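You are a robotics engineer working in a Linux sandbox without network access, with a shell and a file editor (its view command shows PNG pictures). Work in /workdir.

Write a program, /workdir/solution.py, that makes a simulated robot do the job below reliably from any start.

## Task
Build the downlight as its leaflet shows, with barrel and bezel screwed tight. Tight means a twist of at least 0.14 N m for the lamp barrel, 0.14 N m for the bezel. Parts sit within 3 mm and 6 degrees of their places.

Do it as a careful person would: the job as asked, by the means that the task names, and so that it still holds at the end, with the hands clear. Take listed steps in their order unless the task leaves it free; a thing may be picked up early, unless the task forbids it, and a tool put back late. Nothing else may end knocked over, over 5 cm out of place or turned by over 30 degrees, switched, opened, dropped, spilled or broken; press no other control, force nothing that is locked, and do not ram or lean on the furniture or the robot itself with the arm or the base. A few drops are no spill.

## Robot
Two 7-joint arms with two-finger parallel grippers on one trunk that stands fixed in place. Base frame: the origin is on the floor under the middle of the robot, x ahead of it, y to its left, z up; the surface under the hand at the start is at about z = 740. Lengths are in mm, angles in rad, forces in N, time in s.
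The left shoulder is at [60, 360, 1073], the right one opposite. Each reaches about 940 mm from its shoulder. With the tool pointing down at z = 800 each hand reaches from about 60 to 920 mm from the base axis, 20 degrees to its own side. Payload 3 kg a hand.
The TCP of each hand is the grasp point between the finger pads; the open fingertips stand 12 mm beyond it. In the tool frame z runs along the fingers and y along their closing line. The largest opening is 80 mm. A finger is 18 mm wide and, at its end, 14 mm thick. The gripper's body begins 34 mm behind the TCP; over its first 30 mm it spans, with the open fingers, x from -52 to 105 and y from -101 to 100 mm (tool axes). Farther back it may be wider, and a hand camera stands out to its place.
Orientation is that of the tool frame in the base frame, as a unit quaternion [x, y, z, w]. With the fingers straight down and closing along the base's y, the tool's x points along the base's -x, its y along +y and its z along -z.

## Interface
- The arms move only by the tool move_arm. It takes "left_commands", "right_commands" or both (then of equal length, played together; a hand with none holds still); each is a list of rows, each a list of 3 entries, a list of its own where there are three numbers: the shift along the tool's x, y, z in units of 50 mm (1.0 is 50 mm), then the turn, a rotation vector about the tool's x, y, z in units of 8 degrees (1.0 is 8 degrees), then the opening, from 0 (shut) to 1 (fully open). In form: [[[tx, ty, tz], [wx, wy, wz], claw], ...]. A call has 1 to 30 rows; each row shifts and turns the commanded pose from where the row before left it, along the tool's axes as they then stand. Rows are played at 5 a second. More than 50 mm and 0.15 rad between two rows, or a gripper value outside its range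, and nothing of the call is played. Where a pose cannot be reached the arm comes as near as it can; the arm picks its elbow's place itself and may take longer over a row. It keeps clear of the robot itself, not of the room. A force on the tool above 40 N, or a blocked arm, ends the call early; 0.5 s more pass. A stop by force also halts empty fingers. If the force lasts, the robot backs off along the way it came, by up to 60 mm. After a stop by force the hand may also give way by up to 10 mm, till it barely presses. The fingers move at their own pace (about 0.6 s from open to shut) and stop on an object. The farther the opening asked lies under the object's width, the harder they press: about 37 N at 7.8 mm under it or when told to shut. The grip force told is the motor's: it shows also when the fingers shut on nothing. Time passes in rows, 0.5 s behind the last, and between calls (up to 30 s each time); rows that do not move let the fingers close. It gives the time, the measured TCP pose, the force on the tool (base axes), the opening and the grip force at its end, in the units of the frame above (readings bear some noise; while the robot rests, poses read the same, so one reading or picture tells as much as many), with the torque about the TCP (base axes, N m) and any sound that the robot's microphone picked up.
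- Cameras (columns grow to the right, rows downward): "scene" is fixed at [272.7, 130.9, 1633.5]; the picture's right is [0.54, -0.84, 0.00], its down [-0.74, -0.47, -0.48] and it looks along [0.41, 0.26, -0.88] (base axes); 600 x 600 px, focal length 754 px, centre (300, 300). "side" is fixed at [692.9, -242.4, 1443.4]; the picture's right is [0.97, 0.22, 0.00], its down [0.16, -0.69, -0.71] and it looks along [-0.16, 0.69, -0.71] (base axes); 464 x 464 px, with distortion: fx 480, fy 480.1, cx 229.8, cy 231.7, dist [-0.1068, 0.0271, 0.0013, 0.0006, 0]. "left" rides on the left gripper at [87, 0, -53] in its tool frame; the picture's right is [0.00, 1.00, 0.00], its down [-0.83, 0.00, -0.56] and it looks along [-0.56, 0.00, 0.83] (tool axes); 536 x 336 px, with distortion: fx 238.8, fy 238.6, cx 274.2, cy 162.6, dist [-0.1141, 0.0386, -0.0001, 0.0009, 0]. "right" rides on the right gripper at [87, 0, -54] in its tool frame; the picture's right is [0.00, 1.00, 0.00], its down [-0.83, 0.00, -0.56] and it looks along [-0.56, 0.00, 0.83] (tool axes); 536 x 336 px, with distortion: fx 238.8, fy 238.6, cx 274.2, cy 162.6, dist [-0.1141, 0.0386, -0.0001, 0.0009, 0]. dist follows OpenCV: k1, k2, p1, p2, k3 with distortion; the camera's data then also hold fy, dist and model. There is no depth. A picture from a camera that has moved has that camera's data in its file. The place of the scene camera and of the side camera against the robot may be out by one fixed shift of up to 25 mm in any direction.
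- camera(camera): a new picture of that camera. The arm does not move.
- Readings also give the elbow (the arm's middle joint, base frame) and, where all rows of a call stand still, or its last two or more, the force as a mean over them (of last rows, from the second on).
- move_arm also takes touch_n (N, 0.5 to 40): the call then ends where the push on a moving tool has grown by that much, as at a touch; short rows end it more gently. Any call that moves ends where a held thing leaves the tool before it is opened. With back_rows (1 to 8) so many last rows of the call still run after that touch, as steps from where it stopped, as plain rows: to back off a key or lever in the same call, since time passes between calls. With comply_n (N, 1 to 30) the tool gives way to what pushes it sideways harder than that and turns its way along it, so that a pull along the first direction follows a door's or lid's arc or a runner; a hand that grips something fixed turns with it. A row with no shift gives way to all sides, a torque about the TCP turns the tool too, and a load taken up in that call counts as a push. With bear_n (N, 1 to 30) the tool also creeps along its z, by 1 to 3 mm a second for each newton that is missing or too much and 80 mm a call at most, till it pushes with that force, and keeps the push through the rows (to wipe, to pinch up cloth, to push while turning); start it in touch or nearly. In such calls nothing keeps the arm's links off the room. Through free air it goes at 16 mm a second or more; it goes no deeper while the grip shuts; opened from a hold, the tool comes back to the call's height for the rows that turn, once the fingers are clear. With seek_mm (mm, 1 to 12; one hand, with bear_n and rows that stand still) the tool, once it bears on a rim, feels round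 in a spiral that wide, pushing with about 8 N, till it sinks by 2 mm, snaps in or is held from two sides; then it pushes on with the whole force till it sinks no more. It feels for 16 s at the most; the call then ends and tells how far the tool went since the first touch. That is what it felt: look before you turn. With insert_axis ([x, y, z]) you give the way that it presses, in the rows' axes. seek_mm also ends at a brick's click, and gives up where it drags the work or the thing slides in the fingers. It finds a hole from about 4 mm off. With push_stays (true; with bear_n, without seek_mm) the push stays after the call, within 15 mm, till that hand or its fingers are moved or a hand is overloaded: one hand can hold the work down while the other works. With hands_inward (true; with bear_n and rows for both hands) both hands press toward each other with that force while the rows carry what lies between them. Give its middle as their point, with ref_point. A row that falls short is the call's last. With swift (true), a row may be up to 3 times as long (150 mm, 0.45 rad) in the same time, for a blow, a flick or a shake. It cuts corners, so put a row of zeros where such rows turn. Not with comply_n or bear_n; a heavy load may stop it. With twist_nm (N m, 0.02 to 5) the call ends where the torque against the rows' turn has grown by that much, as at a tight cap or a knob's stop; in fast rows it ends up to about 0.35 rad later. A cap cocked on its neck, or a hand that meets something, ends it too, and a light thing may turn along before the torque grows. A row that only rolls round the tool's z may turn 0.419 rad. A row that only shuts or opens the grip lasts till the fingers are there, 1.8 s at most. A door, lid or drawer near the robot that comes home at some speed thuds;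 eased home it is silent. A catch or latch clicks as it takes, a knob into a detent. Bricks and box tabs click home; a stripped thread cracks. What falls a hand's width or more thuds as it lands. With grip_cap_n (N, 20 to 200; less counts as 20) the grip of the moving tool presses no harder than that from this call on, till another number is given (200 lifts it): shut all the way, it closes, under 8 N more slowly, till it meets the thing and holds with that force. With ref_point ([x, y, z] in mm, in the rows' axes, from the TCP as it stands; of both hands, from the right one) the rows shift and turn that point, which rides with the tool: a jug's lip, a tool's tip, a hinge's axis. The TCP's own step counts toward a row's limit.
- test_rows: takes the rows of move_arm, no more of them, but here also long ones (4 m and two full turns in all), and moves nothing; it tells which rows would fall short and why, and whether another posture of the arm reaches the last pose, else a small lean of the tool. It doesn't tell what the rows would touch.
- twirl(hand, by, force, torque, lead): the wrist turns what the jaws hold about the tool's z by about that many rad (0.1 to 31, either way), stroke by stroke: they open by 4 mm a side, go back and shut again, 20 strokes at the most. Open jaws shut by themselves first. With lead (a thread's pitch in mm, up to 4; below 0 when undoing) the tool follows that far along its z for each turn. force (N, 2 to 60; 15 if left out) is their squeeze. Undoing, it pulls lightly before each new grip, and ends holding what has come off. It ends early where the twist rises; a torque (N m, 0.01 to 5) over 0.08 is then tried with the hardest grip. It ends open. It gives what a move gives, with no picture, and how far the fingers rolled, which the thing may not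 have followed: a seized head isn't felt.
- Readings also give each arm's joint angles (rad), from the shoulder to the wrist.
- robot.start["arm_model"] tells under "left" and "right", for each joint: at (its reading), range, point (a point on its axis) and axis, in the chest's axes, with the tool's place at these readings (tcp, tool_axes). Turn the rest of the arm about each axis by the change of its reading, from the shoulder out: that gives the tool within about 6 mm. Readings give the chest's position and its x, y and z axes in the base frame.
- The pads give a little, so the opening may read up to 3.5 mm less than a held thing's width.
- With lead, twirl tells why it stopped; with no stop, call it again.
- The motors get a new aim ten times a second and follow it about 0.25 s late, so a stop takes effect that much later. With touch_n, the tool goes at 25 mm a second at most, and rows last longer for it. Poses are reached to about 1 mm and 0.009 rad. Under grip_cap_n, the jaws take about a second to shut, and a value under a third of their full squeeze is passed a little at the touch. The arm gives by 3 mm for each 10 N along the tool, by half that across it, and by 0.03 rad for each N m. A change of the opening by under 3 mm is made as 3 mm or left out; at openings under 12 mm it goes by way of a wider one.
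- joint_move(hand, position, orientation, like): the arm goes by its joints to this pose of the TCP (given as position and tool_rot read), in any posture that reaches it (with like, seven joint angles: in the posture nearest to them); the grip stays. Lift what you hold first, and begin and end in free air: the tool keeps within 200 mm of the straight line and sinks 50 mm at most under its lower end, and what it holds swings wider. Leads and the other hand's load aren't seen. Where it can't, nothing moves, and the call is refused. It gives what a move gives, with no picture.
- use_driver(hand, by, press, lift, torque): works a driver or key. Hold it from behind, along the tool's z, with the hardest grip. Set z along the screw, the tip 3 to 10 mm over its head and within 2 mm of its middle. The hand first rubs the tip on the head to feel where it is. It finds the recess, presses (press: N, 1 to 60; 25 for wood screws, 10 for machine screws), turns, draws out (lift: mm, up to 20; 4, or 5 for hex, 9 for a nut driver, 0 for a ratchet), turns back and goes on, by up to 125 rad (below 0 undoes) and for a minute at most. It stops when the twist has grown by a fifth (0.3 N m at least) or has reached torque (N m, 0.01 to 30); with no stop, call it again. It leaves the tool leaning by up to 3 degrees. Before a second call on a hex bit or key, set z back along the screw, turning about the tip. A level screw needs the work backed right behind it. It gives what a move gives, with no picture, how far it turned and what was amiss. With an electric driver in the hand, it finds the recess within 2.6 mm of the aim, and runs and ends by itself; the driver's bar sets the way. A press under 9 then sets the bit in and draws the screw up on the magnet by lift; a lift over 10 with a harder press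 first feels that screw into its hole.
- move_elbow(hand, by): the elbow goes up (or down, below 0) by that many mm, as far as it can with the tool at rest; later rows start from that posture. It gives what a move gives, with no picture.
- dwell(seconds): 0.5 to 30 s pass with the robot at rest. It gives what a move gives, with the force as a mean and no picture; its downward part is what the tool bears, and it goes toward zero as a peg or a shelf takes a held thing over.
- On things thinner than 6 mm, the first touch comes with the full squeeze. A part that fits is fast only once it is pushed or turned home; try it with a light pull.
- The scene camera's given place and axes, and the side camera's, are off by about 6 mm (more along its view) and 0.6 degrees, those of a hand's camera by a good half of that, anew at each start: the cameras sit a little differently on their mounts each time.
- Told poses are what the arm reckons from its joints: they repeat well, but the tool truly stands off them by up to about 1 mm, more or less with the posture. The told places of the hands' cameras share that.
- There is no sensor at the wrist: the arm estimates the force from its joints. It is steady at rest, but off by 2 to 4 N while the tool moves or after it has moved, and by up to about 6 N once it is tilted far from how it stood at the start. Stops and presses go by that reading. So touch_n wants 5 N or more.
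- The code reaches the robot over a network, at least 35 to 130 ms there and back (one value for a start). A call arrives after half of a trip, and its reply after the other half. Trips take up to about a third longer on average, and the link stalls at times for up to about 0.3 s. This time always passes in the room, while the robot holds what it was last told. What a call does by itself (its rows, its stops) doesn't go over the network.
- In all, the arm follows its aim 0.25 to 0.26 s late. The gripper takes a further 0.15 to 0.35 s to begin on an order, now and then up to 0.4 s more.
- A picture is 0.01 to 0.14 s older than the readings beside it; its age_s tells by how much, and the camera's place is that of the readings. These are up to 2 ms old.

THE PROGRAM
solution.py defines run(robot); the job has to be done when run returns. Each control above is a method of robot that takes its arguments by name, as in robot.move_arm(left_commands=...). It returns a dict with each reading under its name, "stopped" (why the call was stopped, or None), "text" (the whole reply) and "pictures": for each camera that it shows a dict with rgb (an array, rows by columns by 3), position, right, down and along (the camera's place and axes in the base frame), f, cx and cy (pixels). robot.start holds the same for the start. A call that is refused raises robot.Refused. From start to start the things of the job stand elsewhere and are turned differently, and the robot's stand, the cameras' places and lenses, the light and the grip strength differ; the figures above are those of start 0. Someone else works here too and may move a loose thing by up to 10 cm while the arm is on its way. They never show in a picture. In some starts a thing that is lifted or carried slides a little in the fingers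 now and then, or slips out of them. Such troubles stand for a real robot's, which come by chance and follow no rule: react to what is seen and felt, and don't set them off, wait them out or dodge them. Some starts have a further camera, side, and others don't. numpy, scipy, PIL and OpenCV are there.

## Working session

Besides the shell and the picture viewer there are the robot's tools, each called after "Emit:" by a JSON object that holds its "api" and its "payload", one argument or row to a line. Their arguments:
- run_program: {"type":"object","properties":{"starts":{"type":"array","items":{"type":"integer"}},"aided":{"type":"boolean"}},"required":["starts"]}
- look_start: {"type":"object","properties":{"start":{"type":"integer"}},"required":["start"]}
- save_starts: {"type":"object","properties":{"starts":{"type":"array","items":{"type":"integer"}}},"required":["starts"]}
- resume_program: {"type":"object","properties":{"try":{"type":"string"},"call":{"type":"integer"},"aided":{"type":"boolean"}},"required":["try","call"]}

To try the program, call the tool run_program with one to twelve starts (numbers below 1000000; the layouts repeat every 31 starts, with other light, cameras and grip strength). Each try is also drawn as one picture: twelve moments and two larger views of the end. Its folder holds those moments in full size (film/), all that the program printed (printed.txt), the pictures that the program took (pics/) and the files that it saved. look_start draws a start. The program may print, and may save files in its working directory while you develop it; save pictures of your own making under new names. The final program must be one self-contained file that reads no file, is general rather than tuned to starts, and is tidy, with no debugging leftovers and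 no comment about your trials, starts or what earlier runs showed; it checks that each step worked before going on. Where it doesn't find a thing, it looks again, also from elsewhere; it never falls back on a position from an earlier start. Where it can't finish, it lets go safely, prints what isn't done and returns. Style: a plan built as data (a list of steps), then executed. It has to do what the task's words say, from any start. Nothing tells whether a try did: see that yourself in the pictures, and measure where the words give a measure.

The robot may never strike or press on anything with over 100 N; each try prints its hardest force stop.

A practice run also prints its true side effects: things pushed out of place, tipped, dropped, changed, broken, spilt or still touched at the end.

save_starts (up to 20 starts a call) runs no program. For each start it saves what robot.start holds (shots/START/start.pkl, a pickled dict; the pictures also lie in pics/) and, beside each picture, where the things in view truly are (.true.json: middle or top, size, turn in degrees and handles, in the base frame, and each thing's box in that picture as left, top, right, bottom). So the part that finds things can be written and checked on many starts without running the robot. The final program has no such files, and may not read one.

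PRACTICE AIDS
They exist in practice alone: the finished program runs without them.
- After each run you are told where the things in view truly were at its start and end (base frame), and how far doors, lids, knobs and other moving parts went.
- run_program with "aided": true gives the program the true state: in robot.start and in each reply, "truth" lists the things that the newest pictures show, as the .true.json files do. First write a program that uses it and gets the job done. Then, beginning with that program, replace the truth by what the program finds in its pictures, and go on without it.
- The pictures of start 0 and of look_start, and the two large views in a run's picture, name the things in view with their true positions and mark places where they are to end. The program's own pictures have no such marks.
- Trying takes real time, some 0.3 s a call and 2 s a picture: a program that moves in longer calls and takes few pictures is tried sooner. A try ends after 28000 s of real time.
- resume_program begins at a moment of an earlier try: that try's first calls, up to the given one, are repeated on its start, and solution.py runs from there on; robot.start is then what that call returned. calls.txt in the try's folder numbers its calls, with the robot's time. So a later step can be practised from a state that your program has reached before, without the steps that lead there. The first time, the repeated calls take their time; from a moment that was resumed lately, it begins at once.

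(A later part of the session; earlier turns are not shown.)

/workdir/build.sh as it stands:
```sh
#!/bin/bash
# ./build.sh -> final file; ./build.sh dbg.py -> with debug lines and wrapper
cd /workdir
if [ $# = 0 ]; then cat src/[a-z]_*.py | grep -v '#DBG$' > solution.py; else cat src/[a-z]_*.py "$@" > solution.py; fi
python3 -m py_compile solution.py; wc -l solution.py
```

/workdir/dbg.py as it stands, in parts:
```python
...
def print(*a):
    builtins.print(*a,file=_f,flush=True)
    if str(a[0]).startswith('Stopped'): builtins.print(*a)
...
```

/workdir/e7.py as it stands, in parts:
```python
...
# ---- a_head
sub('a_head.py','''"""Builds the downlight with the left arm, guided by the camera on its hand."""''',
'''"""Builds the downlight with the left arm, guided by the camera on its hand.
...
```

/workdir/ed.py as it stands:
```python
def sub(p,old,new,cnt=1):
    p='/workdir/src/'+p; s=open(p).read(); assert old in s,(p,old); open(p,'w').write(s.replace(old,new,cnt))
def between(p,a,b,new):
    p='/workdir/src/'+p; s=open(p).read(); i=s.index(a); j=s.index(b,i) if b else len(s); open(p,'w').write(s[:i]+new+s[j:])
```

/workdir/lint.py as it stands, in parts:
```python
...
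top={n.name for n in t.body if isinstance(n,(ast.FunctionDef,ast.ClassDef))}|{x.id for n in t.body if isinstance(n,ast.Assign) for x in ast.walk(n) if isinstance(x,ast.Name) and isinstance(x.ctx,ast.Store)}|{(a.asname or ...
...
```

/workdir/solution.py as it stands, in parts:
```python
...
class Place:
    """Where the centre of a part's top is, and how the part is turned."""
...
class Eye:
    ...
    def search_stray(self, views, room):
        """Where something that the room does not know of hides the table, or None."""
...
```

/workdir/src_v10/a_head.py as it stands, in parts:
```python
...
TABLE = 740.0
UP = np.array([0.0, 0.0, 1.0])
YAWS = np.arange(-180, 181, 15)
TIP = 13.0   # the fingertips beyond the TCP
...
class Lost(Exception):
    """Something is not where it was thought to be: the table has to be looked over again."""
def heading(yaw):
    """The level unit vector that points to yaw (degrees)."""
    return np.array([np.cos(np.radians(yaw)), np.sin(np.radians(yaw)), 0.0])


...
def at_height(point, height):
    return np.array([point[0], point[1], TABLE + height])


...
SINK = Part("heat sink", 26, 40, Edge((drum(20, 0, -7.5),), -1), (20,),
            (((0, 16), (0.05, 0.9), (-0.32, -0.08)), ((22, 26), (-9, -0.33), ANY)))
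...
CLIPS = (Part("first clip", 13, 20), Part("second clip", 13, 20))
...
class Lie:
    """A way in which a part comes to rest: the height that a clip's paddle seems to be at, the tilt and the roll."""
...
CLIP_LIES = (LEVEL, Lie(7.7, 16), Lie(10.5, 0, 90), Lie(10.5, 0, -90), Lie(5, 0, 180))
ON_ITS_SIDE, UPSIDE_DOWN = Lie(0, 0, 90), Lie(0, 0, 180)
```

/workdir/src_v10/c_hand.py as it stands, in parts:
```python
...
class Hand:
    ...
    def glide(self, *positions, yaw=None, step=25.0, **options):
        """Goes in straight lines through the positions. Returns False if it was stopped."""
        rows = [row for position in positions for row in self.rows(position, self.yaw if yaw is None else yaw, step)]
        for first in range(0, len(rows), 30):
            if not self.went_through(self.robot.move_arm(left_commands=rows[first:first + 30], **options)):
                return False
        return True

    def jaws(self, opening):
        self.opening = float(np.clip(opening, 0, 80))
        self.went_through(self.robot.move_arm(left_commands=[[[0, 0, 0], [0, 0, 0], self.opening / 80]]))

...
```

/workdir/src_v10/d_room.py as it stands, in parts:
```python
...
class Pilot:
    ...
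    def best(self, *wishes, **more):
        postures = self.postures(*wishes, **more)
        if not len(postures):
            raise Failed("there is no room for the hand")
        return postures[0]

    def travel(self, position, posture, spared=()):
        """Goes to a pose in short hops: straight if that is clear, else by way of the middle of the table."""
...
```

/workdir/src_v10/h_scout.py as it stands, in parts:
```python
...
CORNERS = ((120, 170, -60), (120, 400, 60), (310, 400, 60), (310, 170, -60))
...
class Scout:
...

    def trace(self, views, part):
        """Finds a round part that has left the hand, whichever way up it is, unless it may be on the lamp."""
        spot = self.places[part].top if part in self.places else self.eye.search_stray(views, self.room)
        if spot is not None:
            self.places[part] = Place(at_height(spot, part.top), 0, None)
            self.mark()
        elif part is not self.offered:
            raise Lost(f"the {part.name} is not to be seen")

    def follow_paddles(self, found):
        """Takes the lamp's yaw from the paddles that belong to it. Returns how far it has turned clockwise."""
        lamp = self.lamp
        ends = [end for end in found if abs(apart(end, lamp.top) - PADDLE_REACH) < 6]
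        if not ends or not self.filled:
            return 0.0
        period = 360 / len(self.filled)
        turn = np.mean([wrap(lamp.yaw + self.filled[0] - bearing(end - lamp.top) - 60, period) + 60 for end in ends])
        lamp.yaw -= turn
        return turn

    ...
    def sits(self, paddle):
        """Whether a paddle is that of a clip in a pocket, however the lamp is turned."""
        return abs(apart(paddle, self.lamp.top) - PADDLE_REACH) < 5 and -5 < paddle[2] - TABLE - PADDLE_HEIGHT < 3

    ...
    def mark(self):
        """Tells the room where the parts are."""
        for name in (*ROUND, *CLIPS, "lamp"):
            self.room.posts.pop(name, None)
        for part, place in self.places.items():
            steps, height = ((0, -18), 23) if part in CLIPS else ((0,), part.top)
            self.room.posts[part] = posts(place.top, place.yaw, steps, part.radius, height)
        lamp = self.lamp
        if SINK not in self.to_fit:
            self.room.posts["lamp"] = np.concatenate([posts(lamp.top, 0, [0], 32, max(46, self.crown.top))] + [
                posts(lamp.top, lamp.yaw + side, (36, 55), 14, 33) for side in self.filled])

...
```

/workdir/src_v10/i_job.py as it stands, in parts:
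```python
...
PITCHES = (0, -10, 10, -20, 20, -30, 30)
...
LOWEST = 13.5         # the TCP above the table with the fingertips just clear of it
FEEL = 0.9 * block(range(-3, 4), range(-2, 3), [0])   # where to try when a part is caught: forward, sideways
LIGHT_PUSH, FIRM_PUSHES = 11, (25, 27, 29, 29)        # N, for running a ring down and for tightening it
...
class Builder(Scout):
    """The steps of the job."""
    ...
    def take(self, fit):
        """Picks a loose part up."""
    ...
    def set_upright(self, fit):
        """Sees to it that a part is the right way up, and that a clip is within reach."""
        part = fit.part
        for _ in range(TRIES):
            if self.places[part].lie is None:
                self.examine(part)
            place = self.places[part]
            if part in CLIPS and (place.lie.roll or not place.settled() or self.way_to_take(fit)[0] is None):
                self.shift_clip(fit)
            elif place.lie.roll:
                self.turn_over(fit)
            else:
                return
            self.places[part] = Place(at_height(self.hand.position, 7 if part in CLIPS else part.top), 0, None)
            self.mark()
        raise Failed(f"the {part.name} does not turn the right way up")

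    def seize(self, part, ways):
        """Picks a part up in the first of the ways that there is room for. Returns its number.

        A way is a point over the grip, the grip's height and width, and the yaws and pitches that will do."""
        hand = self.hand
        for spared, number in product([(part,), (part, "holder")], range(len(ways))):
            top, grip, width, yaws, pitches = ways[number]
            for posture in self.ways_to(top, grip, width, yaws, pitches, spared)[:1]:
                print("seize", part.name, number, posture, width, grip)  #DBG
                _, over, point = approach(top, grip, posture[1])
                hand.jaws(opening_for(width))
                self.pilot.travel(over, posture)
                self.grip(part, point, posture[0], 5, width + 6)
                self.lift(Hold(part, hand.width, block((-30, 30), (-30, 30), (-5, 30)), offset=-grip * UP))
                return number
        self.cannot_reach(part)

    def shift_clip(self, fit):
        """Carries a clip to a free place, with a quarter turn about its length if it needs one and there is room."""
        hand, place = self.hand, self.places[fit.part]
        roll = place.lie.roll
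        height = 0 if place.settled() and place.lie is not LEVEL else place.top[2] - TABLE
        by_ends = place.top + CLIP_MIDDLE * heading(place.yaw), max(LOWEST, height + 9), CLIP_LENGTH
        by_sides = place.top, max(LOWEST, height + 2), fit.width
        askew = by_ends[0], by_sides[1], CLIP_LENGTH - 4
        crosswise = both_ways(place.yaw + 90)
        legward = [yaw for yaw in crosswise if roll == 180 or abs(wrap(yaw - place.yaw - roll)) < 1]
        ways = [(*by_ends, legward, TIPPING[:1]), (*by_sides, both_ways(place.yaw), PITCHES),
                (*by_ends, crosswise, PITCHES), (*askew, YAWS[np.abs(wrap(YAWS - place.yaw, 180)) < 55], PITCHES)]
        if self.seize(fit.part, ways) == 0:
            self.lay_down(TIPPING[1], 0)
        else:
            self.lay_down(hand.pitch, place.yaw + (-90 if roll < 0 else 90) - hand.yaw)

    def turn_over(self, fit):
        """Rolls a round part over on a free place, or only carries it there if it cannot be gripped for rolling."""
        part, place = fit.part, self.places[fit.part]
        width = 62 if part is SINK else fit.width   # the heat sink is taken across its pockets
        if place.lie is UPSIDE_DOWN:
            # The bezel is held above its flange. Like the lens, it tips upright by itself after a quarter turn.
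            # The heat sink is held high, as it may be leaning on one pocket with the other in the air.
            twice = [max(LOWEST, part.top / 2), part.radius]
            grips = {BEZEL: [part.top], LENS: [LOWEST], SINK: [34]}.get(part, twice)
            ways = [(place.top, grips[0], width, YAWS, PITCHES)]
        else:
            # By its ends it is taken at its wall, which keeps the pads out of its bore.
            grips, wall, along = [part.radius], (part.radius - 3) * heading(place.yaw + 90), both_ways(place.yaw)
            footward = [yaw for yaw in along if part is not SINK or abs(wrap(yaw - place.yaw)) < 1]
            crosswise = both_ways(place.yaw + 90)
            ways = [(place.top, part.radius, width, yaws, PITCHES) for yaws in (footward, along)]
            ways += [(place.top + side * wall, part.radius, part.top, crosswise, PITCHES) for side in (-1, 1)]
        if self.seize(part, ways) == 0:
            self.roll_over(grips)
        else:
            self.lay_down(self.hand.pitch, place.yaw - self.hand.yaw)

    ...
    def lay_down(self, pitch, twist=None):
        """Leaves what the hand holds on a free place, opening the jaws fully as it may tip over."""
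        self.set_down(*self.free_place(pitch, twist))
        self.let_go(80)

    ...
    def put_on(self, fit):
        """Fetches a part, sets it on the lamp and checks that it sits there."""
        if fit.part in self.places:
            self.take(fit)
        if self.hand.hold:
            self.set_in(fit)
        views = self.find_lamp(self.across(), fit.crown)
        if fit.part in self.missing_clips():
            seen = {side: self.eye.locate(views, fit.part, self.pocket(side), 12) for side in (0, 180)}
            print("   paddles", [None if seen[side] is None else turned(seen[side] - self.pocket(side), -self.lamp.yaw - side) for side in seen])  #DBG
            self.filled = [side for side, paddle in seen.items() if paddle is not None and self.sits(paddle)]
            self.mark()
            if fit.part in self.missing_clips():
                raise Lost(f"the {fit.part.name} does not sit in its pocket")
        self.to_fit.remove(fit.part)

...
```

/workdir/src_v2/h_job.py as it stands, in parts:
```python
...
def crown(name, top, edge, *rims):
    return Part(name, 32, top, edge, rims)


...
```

View /workdir/runs/079_start180/film.png

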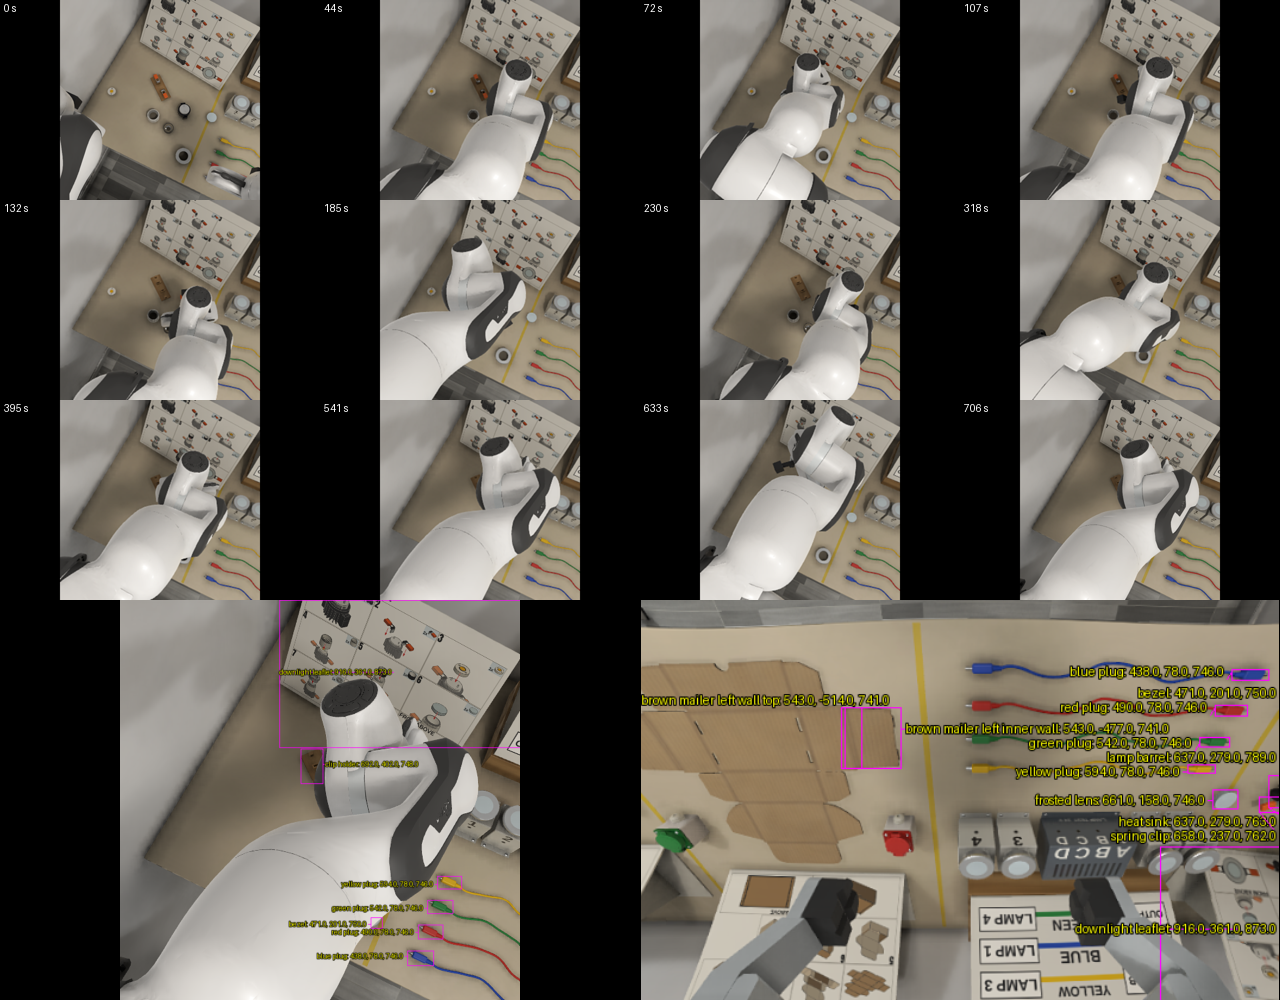

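```bash
cd /workdir && ls runs/079_start180 runs/079_start180/pics | head -40; ls runs/079_start180/pics | wc -l; ls runs/079_start180/pics | tail -130 | head -40; grep -n camera runs/079_start180/calls.txt | tail -70 | head -20; head -5 runs/079_start179/calls.txt; grep -i stop runs/079_start179/calls.txt
```

```text
runs/079_start180:
calls.txt
film
film.png
pics
printed.txt
solution.py

runs/079_start180/pics:
000_left.json
000_left.png
000_right.json
000_right.png
000_scene.json
000_scene.png
000_side.json
000_side.png
005_left.json
005_left.png
007_left.json
007_left.png
010_left.json
010_left.png
015_left.json
015_left.png
019_left.json
019_left.png
023_left.json
023_left.png
027_left.json
027_left.png
029_left.json
029_left.png
033_left.json
033_left.png
035_left.json
035_left.png
038_left.json
038_left.png
041_left.json
248
294_left.json
294_left.png
308_left.json
308_left.png
322_left.json
322_left.png
336_left.json
336_left.png
350_left.json
350_left.png
363_left.json
363_left.png
377_left.json
377_left.png
388_left.json
388_left.png
398_left.json
398_left.png
409_left.json
409_left.png
419_left.json
419_left.png
430_left.json
430_left.png
459_left.json
459_left.png
463_left.json
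463_left.png
465_left.json
465_left.png
470_left.json
470_left.png
478_left.json
478_left.png
483_left.json
483_left.png
486_left.json
486_left.png
490_left.json
490_left.png
227:227 257.9 s camera
237:237 266.3 s camera
241:241 269.8 s camera
243:243 270.8 s camera
247:247 276.8 s camera
260:260 292.4 s camera
273:273 307.9 s camera
286:286 323.6 s camera
299:299 339.2 s camera
312:312 354.6 s camera
325:325 370.1 s camera
338:338 385.7 s camera
348:348 396.3 s camera
358:358 407.1 s camera
368:368 417.8 s camera
378:378 428.5 s camera
388:388 439.2 s camera
416:416 463.4 s camera
420:420 468.3 s camera
422:422 469.3 s camera
1 3.0 s move_arm
2 5.0 s joint_move
3 7.2 s joint_move
4 7.4 s camera
5 8.8 s joint_move
```

```bash
cd /workdir && sed -n 415,460p runs/079_start180/calls.txt | tr '\n' ';'; ls runs/079_start180/pics/*_left.png | tail -60 | head -20 | tr '\n' ' '; cat mont.py | head -20; python3 - <<'EOF'
import cv2, numpy as np, glob
fs=sorted(glob.glob('/workdir/runs/079_start180/pics/*_left.png'))
k=[i for i,f in enumerate(fs) if '459_left' in f][0]
ims=[cv2.imread(f) for f in fs[k:k+12]]
for im,f in zip(ims,fs[k:k+12]): cv2.putText(im,f[-12:-9],(5,20),0,0.7,(0,255,255),2)
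cv2.imwrite('/workdir/v.png',np.vstack([np.hstack(ims[i:i+3]) for i in range(0,12,3)]))
EOF
```

```text
415 463.3 s joint_move;416 463.4 s camera;417 465.4 s move_arm;418 466.7 s joint_move;419 468.2 s joint_move;420 468.3 s camera;421 469.3 s move_arm;422 469.3 s camera;423 470.1 s move_arm;424 472.8 s move_arm;425 473.9 s move_arm;426 475.8 s move_arm;427 475.8 s camera;428 477.0 s move_arm;429 478.6 s move_arm;430 480.3 s joint_move;431 481.1 s move_arm;432 482.6 s move_arm;433 484.9 s joint_move;434 486.3 s joint_move;435 486.4 s camera;436 488.0 s joint_move;437 490.4 s joint_move;438 491.9 s joint_move;439 492.0 s camera;440 493.5 s joint_move;441 494.9 s joint_move;442 494.9 s camera;443 496.5 s joint_move;444 497.9 s joint_move;445 499.4 s joint_move;446 499.4 s camera;447 502.6 s joint_move;448 502.6 s camera;449 504.2 s joint_move;450 505.8 s joint_move;451 505.9 s camera;452 507.6 s joint_move;453 509.3 s joint_move;454 509.3 s camera;455 513.0 s move_arm;456 513.8 s move_arm;457 515.5 s joint_move;458 517.3 s joint_move;459 519.3 s joint_move;460 519.3 s camera;runs/079_start180/pics/363_left.png runs/079_start180/pics/377_left.png runs/079_start180/pics/388_left.png runs/079_start180/pics/398_left.png runs/079_start180/pics/409_left.png runs/079_start180/pics/419_left.png runs/079_start180/pics/430_left.png runs/079_start180/pics/459_left.png runs/079_start180/pics/463_left.png runs/079_start180/pics/465_left.png runs/079_start180/pics/470_left.png runs/079_start180/pics/478_left.png runs/079_start180/pics/483_left.png runs/079_start180/pics/486_left.png runs/079_start180/pics/490_left.png runs/079_start180/pics/492_left.png runs/079_start180/pics/495_left.png runs/079_start180/pics/498_left.png runs/079_start180/pics/505_left.png runs/079_start180/pics/509_left.png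 import sys,cv2,numpy as np
def mont(files,cols,out,scale=1,labels=None):
    ims=[cv2.imread(f) if isinstance(f,str) else f for f in files]
    ims=[i if i is not None else np.zeros((10,10,3),np.uint8) for i in ims]
    if scale!=1: ims=[cv2.resize(i,None,fx=scale,fy=scale,interpolation=cv2.INTER_CUBIC if scale>1 else cv2.INTER_AREA) for i in ims]
    h=max(i.shape[0] for i in ims);w=max(i.shape[1] for i in ims)
    rows=(len(ims)+cols-1)//cols
    M=np.zeros((rows*h,cols*w,3),np.uint8)
    for k,i in enumerate(ims):
        y,x=k//cols*h,k%cols*w
        M[y:y+i.shape[0],x:x+i.shape[1]]=i
        if labels: cv2.putText(M,str(labels[k]),(x+3,y+14),0,0.5,(0,255,255),1)
    cv2.imwrite(out,M)
import pickle
def P(f):
    r=pickle.load(open(f,'rb')); return list(r['pictures'].values())[0]
def B(f): return P(f)['rgb'][:,:,::-1].copy()
```

View /workdir/v.png

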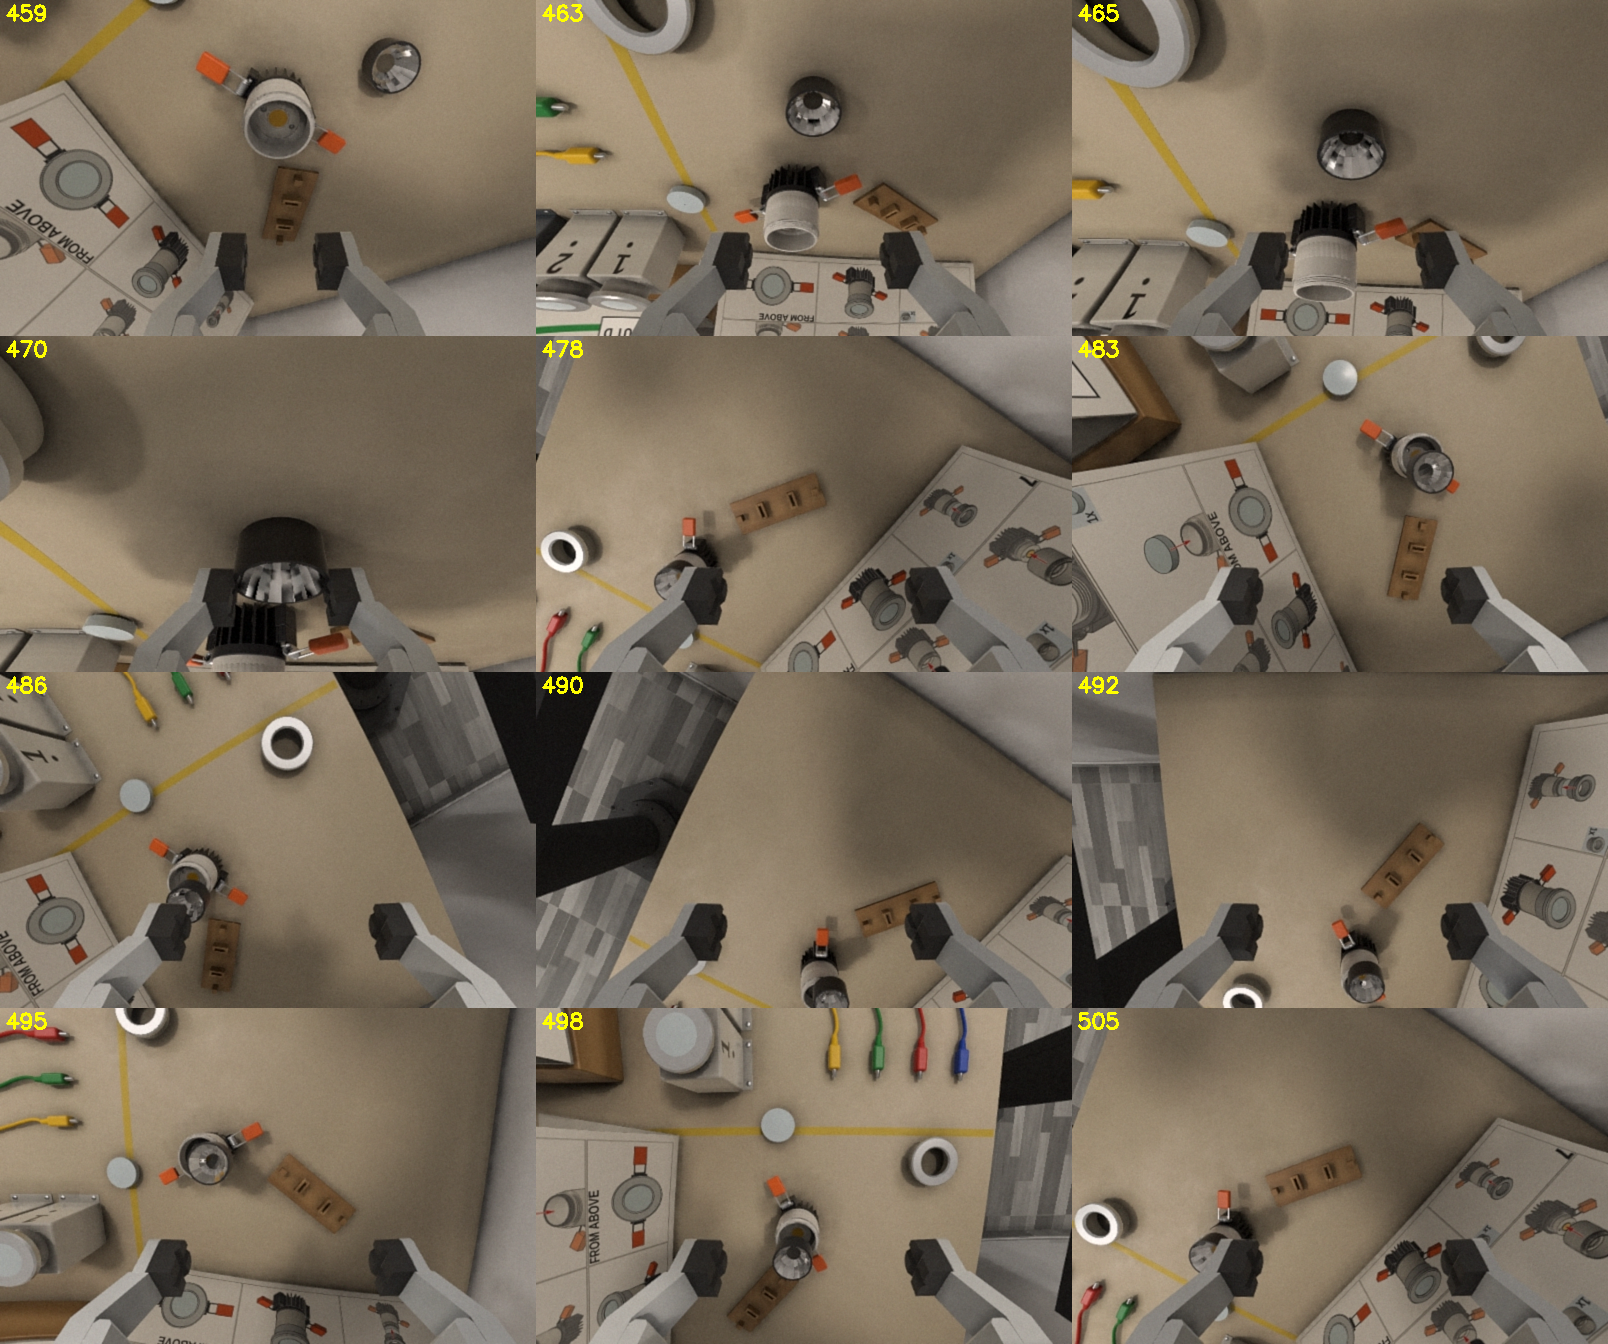

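```bash
cd /workdir && for r in 041 045 046 060 063 066 079; do cat runs/${r}_*/printed.txt; done | grep 'Looking again\|Stopped\|Sliding\|Centring' | cut -c1-90 | sort | uniq -c | sort -rn; grep -l 'lamp with\|lamp is not' runs/0{41,45,46,60,63,66,79}_*/printed.txt; grep -n 'offered' src/*.py
```

```text
      9   Looking again: the barrel is not between the fingers.
      7   Looking again: the reflector is not to be seen.
      7   Looking again: the heat sink slips out of the fingers.
      6   Looking again: the second clip is out of reach.
      6   Looking again: the reflector is not where it was.
      6   Looking again: the barrel slips out of the fingers.
      5   Looking again: the second clip slips out of the fingers.
      5   Looking again: the barrel is not where it was.
      4   Looking again: the heat sink is not where it was.
      4   Looking again: the bezel slips out of the fingers.
      4   Looking again: the bezel is not where it was.
      3   Looking again: the first clip does not go on as it is held.
      3   Looking again: the LED module slips out of the fingers.
      2 Stopped: the second clip is out of reach. Not done: put the second clip in; set the LED mo
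      2   Looking again: the second clip does not go on as it is held.
      2   Looking again: the reflector slips out of the fingers.
      2   Looking again: the LED module is not where it was.
      2   Looking again: the LED module does not go on as it is held.
      1 Stopped: the ring does not screw down. Not done: screw the bezel tight.
      1 Stopped: the reflector is not to be seen. Not done: put the reflector in; lay the lens on;
      1 Stopped: the barrel is not between the fingers. Not done: set the barrel on; screw the bar
      1 Stopped: no clear way for the arm. Not done: set the barrel on; screw the barrel tight; pu
      1   Looking again: the lens slips out of the fingers.
      1   Looking again: the heat sink is not between the fingers.
      1   Looking again: the first clip does not sit in its pocket.
      1   Looking again: something is in the way to the reflector.
src/h_scout.py:19:        self.offered = None                      # the last part brought to the lamp, which may be on it
src/h_scout.py:115:        seated = [paddle for paddle in found if self.offered and self.sits(paddle)]
src/h_scout.py:139:        elif part is not self.offered:
src/h_scout.py:237:            guesses = lamp.yaw + np.arange(-12, 13, 4) if self.filled or known and self.offered else range(0, 180, 4)
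src/i_job.py:459:        self.offered = fit.part
```

```bash
cd /workdir && cat > e_fix2.py <<'EOF'
from ed import *
sub('a_head.py','''ON_ITS_SIDE, UPSIDE_DOWN = Lie(0, 0, 90), Lie(0, 0, 180)
''','''ON_ITS_SIDE, UPSIDE_DOWN, ON_THE_LAMP = Lie(0, 0, 90), Lie(0, 0, 180), Lie(SINK.top)
''')
sub('h_scout.py','''        self.offered = None                      # the last part brought to the lamp, which may be on it
''','''        self.begun = False                       # whether anything has been brought to the lamp
''')
sub('h_scout.py','if self.offered and self.sits(paddle)','if self.begun and self.sits(paddle)')
sub('h_scout.py','known and self.offered else','known and self.begun else')
sub('i_job.py','self.offered = fit.part','self.begun = True')
between('h_scout.py','    def trace(self','    def follow_paddles','''    def trace(self, views, part):
        """Finds a round part that has left the hand, whichever way up it is.

        If a second look does not show it on the table either, it is taken to lie on the lamp."""
        spot = self.places[part].top if part in self.places else self.eye.search_stray(views, self.room)
        if spot is not None:
            self.places[part] = Place(at_height(spot, part.top), 0, None)
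        elif len(views) > len(CORNERS) and part is not SINK:
            self.places[part] = Place(self.lamp.top + part.top * UP, 0, ON_THE_LAMP)
        else:
            raise Lost(f"the {part.name} is not to be seen")
        self.mark()

''')
sub('h_scout.py','''            steps, height = ((0, -18), 23) if part in CLIPS else ((0,), part.top)
''','''            steps, height = ((0, -18), 23) if part in CLIPS else ((0,), place.top[2] - TABLE)
''')
sub('i_job.py','''            elif place.lie.roll:
                self.turn_over(fit)
''','''            elif place.lie is ON_THE_LAMP:
                self.take_off(part)
            elif place.lie.roll:
                self.turn_over(fit)
''')
sub('i_job.py','''        """Sees to it that a part is the right way up, and that a clip is within reach."""
''','''        """Sees to it that a part stands on the table the right way up, and that a clip is within reach."""
''')
sub('i_job.py','''            top, grip, width, yaws, pitches = ways[number]
''','''            top, grip, width, yaws, pitches = ways[number]
            if grip > self.crown.top + 10:
                spared += ("lamp",)
''')
sub('i_job.py','''    def shift_clip(self, fit):
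''','''    def take_off(self, part):
        """Shuts the wide open jaws just above the lamp and carries the part that lies there to a free place."""
        print(f"  Taking the {part.name} off the lamp.")
        self.seize(part, [(self.places[part].top, self.crown.top + TIP + 1, WIDEST, YAWS, PITCHES)])
        self.lay_down(self.hand.pitch)

    def shift_clip(self, fit):
''')
sub('i_job.py','''        width = 62 if part is SINK else fit.width''','''        width = WIDEST if part is SINK else fit.width''')
sub('i_job.py','''FEEL = 0.9''','''WIDEST = 62           # what the jaws open fully for
FEEL = 0.9''')
sub('i_job.py','''        if fit.part in self.places:
            self.take(fit)
        if self.hand.hold:
''','''        if fit.part in self.places:
            self.take(fit)
        if self.hand.hold:
''')
EOF
cat ed.py; python3 e_fix2.py && ./build.sh && awk 'length>120' solution.py; python3 lint.py | grep -v shadows; grep -n 'def trace' -A16 src/h_scout.py
```

```text
def sub(p,old,new,cnt=1):
    p='/workdir/src/'+p; s=open(p).read(); assert old in s,(p,old); open(p,'w').write(s.replace(old,new,cnt))
def between(p,a,b,new):
    p='/workdir/src/'+p; s=open(p).read(); i=s.index(a); j=s.index(b,i) if b else len(s); open(p,'w').write(s[:i]+new+s[j:])
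1780 solution.py
once: ['numpy', 'run']
133:    def trace(self, views, part):
134-        """Finds a round part that has left the hand, whichever way up it is.
135-
136-        If a second look does not show it on the table either, it is taken to lie on the lamp."""
137-        spot = self.places[part].top if part in self.places else self.eye.search_stray(views, self.room)
138-        if spot is not None:
139-            self.places[part] = Place(at_height(spot, part.top), 0, None)
140-        elif len(views) > len(CORNERS) and part is not SINK:
141-            self.places[part] = Place(self.lamp.top + part.top * UP, 0, ON_THE_LAMP)
142-        else:
143-            raise Lost(f"the {part.name} is not to be seen")
144-        self.mark()
145-
146-    def follow_paddles(self, found):
147-        """Takes the lamp's yaw from the paddles that belong to it. Returns how far it has turned clockwise."""
148-        lamp = self.lamp
149-        ends = [end for end in found if abs(apart(end, lamp.top) - PADDLE_REACH) < 6]
```

```bash
cd /workdir && cat > exp_perch.py <<'EOF'


_set_in = Builder.set_in
_dropped = set()


def _drop_in(self, fit):
    hand = self.hand
    if fit.part in _dropped or fit.part in CLIPS:
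        return _set_in(self, fit)
    _dropped.add(fit.part)
    rng = np.random.default_rng(int(self.lamp.top[0] * 10) + len(_dropped))
    off = rng.uniform(3, 16) * heading(rng.uniform(0, 360))
    spot = at_height(self.lamp.top + off, self.crown.top + fit.grip + rng.uniform(10, 35))
    posture = self.pilot.best(lambda *_: [spot, spot + 60 * UP], YAWS, [hand.pitch], 80, near=hand.yaw)
    self.pilot.travel(spot + 60 * UP, posture)
    hand.glide(spot)
    hand.hold = None
    hand.jaws(80)
    print("DROPPED", fit.part.name, off, spot[2] - TABLE)
    raise Lost("dropped")


Builder.set_in = _drop_in
EOF
./build.sh exp_perch.py dbg.py
```

```text
1869 solution.py
```

Emit:
{"api": "run_program", "payload": {
  "starts": [25,1,3,9,12,16],
  "aided": true
}}

```text
start 25: the program ran to its end; ended at 1211 s after 1100 calls; force stops 0; side effects: none; picture: runs/080_start25/film.png
truly, at the start (base frame, mm): heat sink middle [636.0, 271.0, 763.0], turned 32.0 degrees; led module middle [586.0, 579.0, 744.0], turned 21.0 degrees; spring clip middle [667.0, 373.0, 754.0], turned -130.0 degrees; spring clip middle [716.0, 432.0, 754.0], turned 50.0 degrees; reflector middle [544.0, 297.0, 750.0], turned 72.0 degrees; frosted lens middle [661.0, 158.0, 746.0], turned -48.0 degrees; lamp barrel middle [563.0, 373.0, 757.0], turned -123.0 degrees; bezel middle [471.0, 201.0, 750.0], turned -22.0 degrees; blue plug middle [438.0, 78.0, 746.0], turned 90.0 degrees; red plug middle [490.0, 78.0, 746.0], turned 90.0 degrees; green plug middle [542.0, 78.0, 746.0], turned 90.0 degrees; yellow plug middle [594.0, 78.0, 746.0], turned 90.0 degrees; clip holder middle [692.0, 402.0, 748.0], turned -130.0 degrees
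truly, at the end (base frame, mm): heat sink middle [604.0, 257.0, 763.0], turned 175.0 degrees; led module middle [604.0, 257.0, 784.0], turned -7.0 degrees; spring clip middle [558.0, 262.0, 762.0], turned 175.0 degrees; spring clip middle [650.0, 253.0, 762.0], turned -5.0 degrees; reflector middle [604.0, 257.0, 800.0], turned -9.0 degrees; frosted lens middle [605.0, 258.0, 813.0], turned -179.0 degrees; lamp barrel middle [604.0, 257.0, 789.0], turned 16.0 degrees; bezel middle [604.0, 257.0, 811.0], turned -147.0 degrees; clip holder middle [691.0, 402.0, 748.0], turned -129.0 degrees; yellow plug middle [594.0, 78.0, 746.0], turned 90.0 degrees; green plug middle [542.0, 78.0, 746.0], turned 90.0 degrees; red plug middle [490.0, 78.0, 746.0], turned 90.0 degrees; blue plug middle [438.0, 78.0, 746.0], turned 90.0 degrees; downlight leaflet middle [916.0, 361.0, 873.0], turned -99.0 degrees; brown mailer left inner wall middle [543.0, -477.0, 741.0], turned to 0.0 degrees (shut 90.0, open 0.0); brown mailer left wall top middle [543.0, -514.0, 741.0], turned to 0.0 degrees (shut 90.0, open 0.0)
truly, parts that move: brown mailer left inner wall turns from 90 (shut) to 0 (open) degrees: 0 at the start, 0 to 0 on the way, 0 at the end; brown mailer left wall top turns from 90 (shut) to 0 (open) degrees: 0 at the start, 0 to 0 on the way, 0 at the end; socket lid turns from 0 (shut) to 115 (open) degrees: -0 at the start, -0 to -0 on the way, -0 at the end; brown mailer left outer wall turns from 90 (shut) to 0 (open) degrees: -0 at the start, -0 to -0 on the way, -0 at the end

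start 1: the program ran to its end; ended at 1917 s after 1611 calls; force stops 0; side effects: none; picture: runs/080_start1/film.png
truly, at the start (base frame, mm): heat sink middle [562.0, 192.0, 763.0], turned -54.0 degrees; led module middle [585.0, 308.0, 744.0], turned -151.0 degrees; spring clip middle [750.0, 499.0, 754.0], turned -63.0 degrees; spring clip middle [715.0, 567.0, 754.0], turned 117.0 degrees; reflector middle [519.0, 330.0, 750.0], turned 87.0 degrees; frosted lens middle [775.0, 352.0, 746.0], turned -76.0 degrees; lamp barrel middle [634.0, 445.0, 757.0], turned -132.0 degrees; bezel middle [781.0, 256.0, 750.0], turned -163.0 degrees; blue plug middle [538.0, 78.0, 746.0], turned 90.0 degrees; red plug middle [590.0, 78.0, 746.0], turned 90.0 degrees; green plug middle [642.0, 78.0, 746.0], turned 90.0 degrees; yellow plug middle [694.0, 78.0, 746.0], turned 90.0 degrees
truly, at the end (base frame, mm): heat sink middle [673.0, 277.0, 763.0], turned 88.0 degrees; led module middle [673.0, 277.0, 784.0], turned -94.0 degrees; spring clip middle [675.0, 323.0, 762.0], turned 88.0 degrees; spring clip middle [671.0, 231.0, 762.0], turned -92.0 degrees; reflector middle [673.0, 276.0, 800.0], turned -45.0 degrees; frosted lens middle [673.0, 276.0, 813.0], turned 116.0 degrees; lamp barrel middle [673.0, 277.0, 789.0], turned 78.0 degrees; bezel middle [673.0, 277.0, 811.0], turned 143.0 degrees; yellow plug middle [694.0, 78.0, 746.0], turned 90.0 degrees; green plug middle [642.0, 78.0, 746.0], turned 90.0 degrees; red plug middle [590.0, 78.0, 746.0], turned 90.0 degrees; clip holder middle [732.0, 533.0, 748.0], turned -63.0 degrees; blue plug middle [538.0, 78.0, 746.0], turned 90.0 degrees; downlight leaflet middle [1006.0, 375.0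, 873.0], turned -83.0 degrees; brown mailer left inner wall middle [643.0, -477.0, 741.0], turned to 0.0 degrees (shut 90.0, open 0.0); brown mailer left front ear middle [556.0, -566.0, 741.0], turned to -0.0 degrees (shut 90.0, open 0.0)
truly, parts that move: brown mailer left inner wall turns from 90 (shut) to 0 (open) degrees: 0 at the start, 0 to 0 on the way, 0 at the end; brown mailer left wall top turns from 90 (shut) to 0 (open) degrees: 0 at the start, 0 to 0 on the way, 0 at the end; brown mailer left front ear turns from 90 (shut) to 0 (open) degrees: -0 at the start, -0 to -0 on the way, -0 at the end

start 3: the program ran to its end; ended at 1897 s after 1640 calls; force stops 0; side effects: dl bezel on the floor; picture: runs/080_start3/film.png
truly, at the start (base frame, mm): heat sink middle [501.0, 361.0, 763.0], turned 11.0 degrees; led module middle [420.0, 363.0, 744.0], turned 168.0 degrees; spring clip middle [597.0, 288.0, 754.0], turned -87.0 degrees; spring clip middle [593.0, 365.0, 754.0], turned 93.0 degrees; reflector middle [450.0, 197.0, 750.0], turned -122.0 degrees; frosted lens middle [470.0, 515.0, 746.0], turned 8.0 degrees; lamp barrel middle [602.0, 479.0, 757.0], turned 57.0 degrees; bezel middle [698.0, 318.0, 750.0], turned -75.0 degrees; green plug middle [542.0, 28.0, 746.0], turned 90.0 degrees; red plug middle [490.0, 28.0, 746.0], turned 90.0 degrees; yellow plug middle [594.0, 28.0, 746.0], turned 90.0 degrees; blue plug middle [438.0, 28.0, 746.0], turned 90.0 degrees; clip holder middle [595.0, 326.0, 748.0], turned -87.0 degrees
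truly, at the end (base frame, mm): heat sink middle [508.0, 362.0, 763.0], turned -3.0 degrees; led module middle [508.0, 362.0, 784.0], turned -4.0 degrees; spring clip middle [555.0, 359.0, 762.0], turned -3.0 degrees; spring clip middle [462.0, 365.0, 762.0], turned 177.0 degrees; reflector middle [508.0, 362.0, 800.0], turned -93.0 degrees; frosted lens middle [509.0, 361.0, 813.0], turned 132.0 degrees; lamp barrel middle [508.0, 362.0, 789.0], turned -27.0 degrees; bezel middle [117.0, 557.0, 27.0], turned 32.0 degrees; clip holder middle [599.0, 327.0, 748.0], turned -89.0 degrees; red plug middle [490.0, 28.0, 746.0], turned 90.0 degrees; green plug middle [542.0, 28.0, 746.0], turned 90.0 degrees; blue plug middle [438.0, 28.0, 746.0], turned 90.0 degrees; yellow plug middle [594.0, 28.0, 746.0], turned 90.0 degrees; brown mailer left inner wall middle [543.0, -527.0, 741.0], turned to 0.0 degrees (shut 90.0, open 0.0); downlight leaflet middle [926.0, 334.0, 873.0], turned -74.0 degrees; brown mailer left wall top middle [543.0, -564.0, 741.0], turned to 0.0 degrees (shut 90.0, open 0.0)
truly, parts that move: brown mailer left inner wall turns from 90 (shut) to 0 (open) degrees: 0 at the start, 0 to 0 on the way, 0 at the end; brown mailer left wall top turns from 90 (shut) to 0 (open) degrees: 0 at the start, 0 to 0 on the way, 0 at the end
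Stopped: the bezel is not between the fingers. Not done: set the bezel on; screw the bezel tight.

start 9: the program ran to its end; ended at 1780 s after 1589 calls; force stops 0; side effects: none; picture: runs/080_start9/film.png
truly, at the start (base frame, mm): heat sink middle [634.0, 298.0, 763.0], turned 104.0 degrees; led module middle [503.0, 196.0, 744.0], turned 178.0 degrees; spring clip middle [768.0, 363.0, 754.0], turned -77.0 degrees; spring clip middle [750.0, 438.0, 754.0], turned 103.0 degrees; reflector middle [418.0, 437.0, 750.0], turned -67.0 degrees; frosted lens middle [580.0, 220.0, 746.0], turned -115.0 degrees; lamp barrel middle [578.0, 472.0, 757.0], turned 138.0 degrees; bezel middle [532.0, 111.0, 750.0], turned -170.0 degrees; blue plug middle [438.0, 28.0, 746.0], turned 90.0 degrees; red plug middle [490.0, 28.0, 746.0], turned 90.0 degrees; green plug middle [542.0, 28.0, 746.0], turned 90.0 degrees; yellow plug middle [594.0, 28.0, 746.0], turned 90.0 degrees
truly, at the end (base frame, mm): heat sink middle [628.0, 290.0, 763.0], turned -97.0 degrees; led module middle [628.0, 289.0, 784.0], turned 83.0 degrees; spring clip middle [633.0, 336.0, 762.0], turned 83.0 degrees; spring clip middle [623.0, 243.0, 762.0], turned -97.0 degrees; reflector middle [628.0, 289.0, 800.0], turned 157.0 degrees; frosted lens middle [627.0, 289.0, 813.0], turned 129.0 degrees; lamp barrel middle [628.0, 290.0, 789.0], turned -165.0 degrees; bezel middle [628.0, 290.0, 811.0], turned 30.0 degrees; clip holder middle [759.0, 402.0, 748.0], turned -77.0 degrees; downlight leaflet middle [912.0, 286.0, 873.0], turned -89.0 degrees; yellow plug middle [594.0, 28.0, 746.0], turned 90.0 degrees; green plug middle [542.0, 28.0, 746.0], turned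 90.0 degrees; red plug middle [490.0, 28.0, 746.0], turned 90.0 degrees; blue plug middle [438.0, 28.0, 746.0], turned 90.0 degrees; brown mailer left inner wall middle [543.0, -527.0, 741.0], turned to 0.0 degrees (shut 90.0, open 0.0); brown mailer left wall top middle [543.0, -564.0, 741.0], turned to 0.0 degrees (shut 90.0, open 0.0)
truly, parts that move: brown mailer left inner wall turns from 90 (shut) to 0 (open) degrees: 0 at the start, 0 to 0 on the way, 0 at the end; brown mailer left wall top turns from 90 (shut) to 0 (open) degrees: 0 at the start, 0 to 0 on the way, 0 at the end; socket lid turns from 0 (shut) to 115 (open) degrees: -0 at the start, -0 to -0 on the way, -0 at the end

start 12: the program ran to its end; ended at 1603 s after 1348 calls; force stops 0; side effects: none; picture: runs/080_start12/film.png
truly, at the start (base frame, mm): heat sink middle [557.0, 193.0, 763.0], turned 91.0 degrees; led module middle [526.0, 271.0, 744.0], turned -24.0 degrees; spring clip middle [767.0, 304.0, 754.0], turned -87.0 degrees; spring clip middle [764.0, 381.0, 754.0], turned 93.0 degrees; reflector middle [698.0, 156.0, 750.0], turned 63.0 degrees; frosted lens middle [633.0, 274.0, 746.0], turned -128.0 degrees; lamp barrel middle [492.0, 85.0, 757.0], turned 132.0 degrees; bezel middle [652.0, 381.0, 750.0], turned -43.0 degrees; blue plug middle [488.0, -22.0, 746.0], turned 90.0 degrees; red plug middle [540.0, -22.0, 746.0], turned 90.0 degrees; green plug middle [592.0, -22.0, 746.0], turned 90.0 degrees; yellow plug middle [644.0, -22.0, 746.0], turned 90.0 degrees
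truly, at the end (base frame, mm): heat sink middle [565.0, 174.0, 763.0], turned -37.0 degrees; led module middle [564.0, 174.0, 784.0], turned -38.0 degrees; spring clip middle [528.0, 202.0, 762.0], turned 143.0 degrees; spring clip middle [602.0, 146.0, 762.0], turned -37.0 degrees; reflector middle [564.0, 174.0, 800.0], turned -70.0 degrees; frosted lens middle [564.0, 175.0, 813.0], turned 82.0 degrees; lamp barrel middle [565.0, 174.0, 789.0], turned -161.0 degrees; bezel middle [565.0, 174.0, 811.0], turned 24.0 degrees; green plug middle [592.0, -22.0, 746.0], turned 90.0 degrees; red plug middle [540.0, -22.0, 746.0], turned 90.0 degrees; yellow plug middle [644.0, -22.0, 746.0], turned 90.0 degrees; blue plug middle [488.0, -22.0, 746.0], turned 90.0 degrees; clip holder middle [766.0, 343.0, 748.0], turned -87.0 degrees; downlight leaflet middle [967.0, 290.0, 873.0], turned -103.0 degrees

start 16: the program ran to its end; ended at 1791 s after 1571 calls; force stops 3, the hardest at 43 N; side effects: none; picture: runs/080_start16/film.png
truly, at the start (base frame, mm): heat sink middle [627.0, 278.0, 763.0], turned 145.0 degrees; led module middle [481.0, 316.0, 744.0], turned 0.0 degrees; spring clip middle [667.0, 429.0, 754.0], turned -83.0 degrees; spring clip middle [657.0, 505.0, 754.0], turned 97.0 degrees; reflector middle [500.0, 436.0, 750.0], turned 153.0 degrees; frosted lens middle [573.0, 486.0, 746.0], turned 88.0 degrees; lamp barrel middle [539.0, 279.0, 757.0], turned -176.0 degrees; bezel middle [614.0, 166.0, 750.0], turned -35.0 degrees; green plug middle [492.0, 78.0, 746.0], turned 90.0 degrees; red plug middle [440.0, 78.0, 746.0], turned 90.0 degrees; yellow plug middle [544.0, 78.0, 746.0], turned 90.0 degrees; blue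 plug middle [388.0, 78.0, 746.0], turned 90.0 degrees
truly, at the end (base frame, mm): heat sink middle [515.0, 403.0, 763.0], turned -121.0 degrees; led module middle [516.0, 403.0, 784.0], turned 59.0 degrees; spring clip middle [540.0, 443.0, 762.0], turned 59.0 degrees; spring clip middle [492.0, 363.0, 762.0], turned -121.0 degrees; reflector middle [516.0, 403.0, 800.0], turned 31.0 degrees; frosted lens middle [515.0, 403.0, 813.0], turned -59.0 degrees; lamp barrel middle [515.0, 403.0, 789.0], turned -156.0 degrees; bezel middle [515.0, 403.0, 815.0], turned 26.0 degrees; clip holder middle [661.0, 469.0, 748.0], turned -83.0 degrees; downlight leaflet middle [832.0, 375.0, 873.0], turned -83.0 degrees; brown mailer left inner wall middle [493.0, -477.0, 741.0], turned to 0.0 degrees (shut 90.0, open 0.0); socket lid middle [672.0, -455.0, 794.0], turned to -0.0 degrees (shut 0.0, open 115.0); brown mailer left wall top middle [493.0, -514.0, 741.0], turned to 0.0 degrees (shut 90.0, open 0.0); yellow plug middle [544.0, 78.0, 746.0], turned 90.0 degrees; green plug middle [492.0, 78.0, 746.0], turned 90.0 degrees; red plug middle [440.0, 78.0, 746.0], turned 90.0 degrees
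truly, parts that move: brown mailer left inner wall turns from 90 (shut) to 0 (open) degrees: 0 at the start, 0 to 0 on the way, 0 at the end; socket lid turns from 0 (shut) to 115 (open) degrees: -0 at the start, -0 to -0 on the way, -0 at the end; brown mailer left wall top turns from 90 (shut) to 0 (open) degrees: 0 at the start, 0 to 0 on the way, 0 at the end
Stopped: something is in the way to the bezel. Not done: set the bezel on; screw the bezel tight.
```

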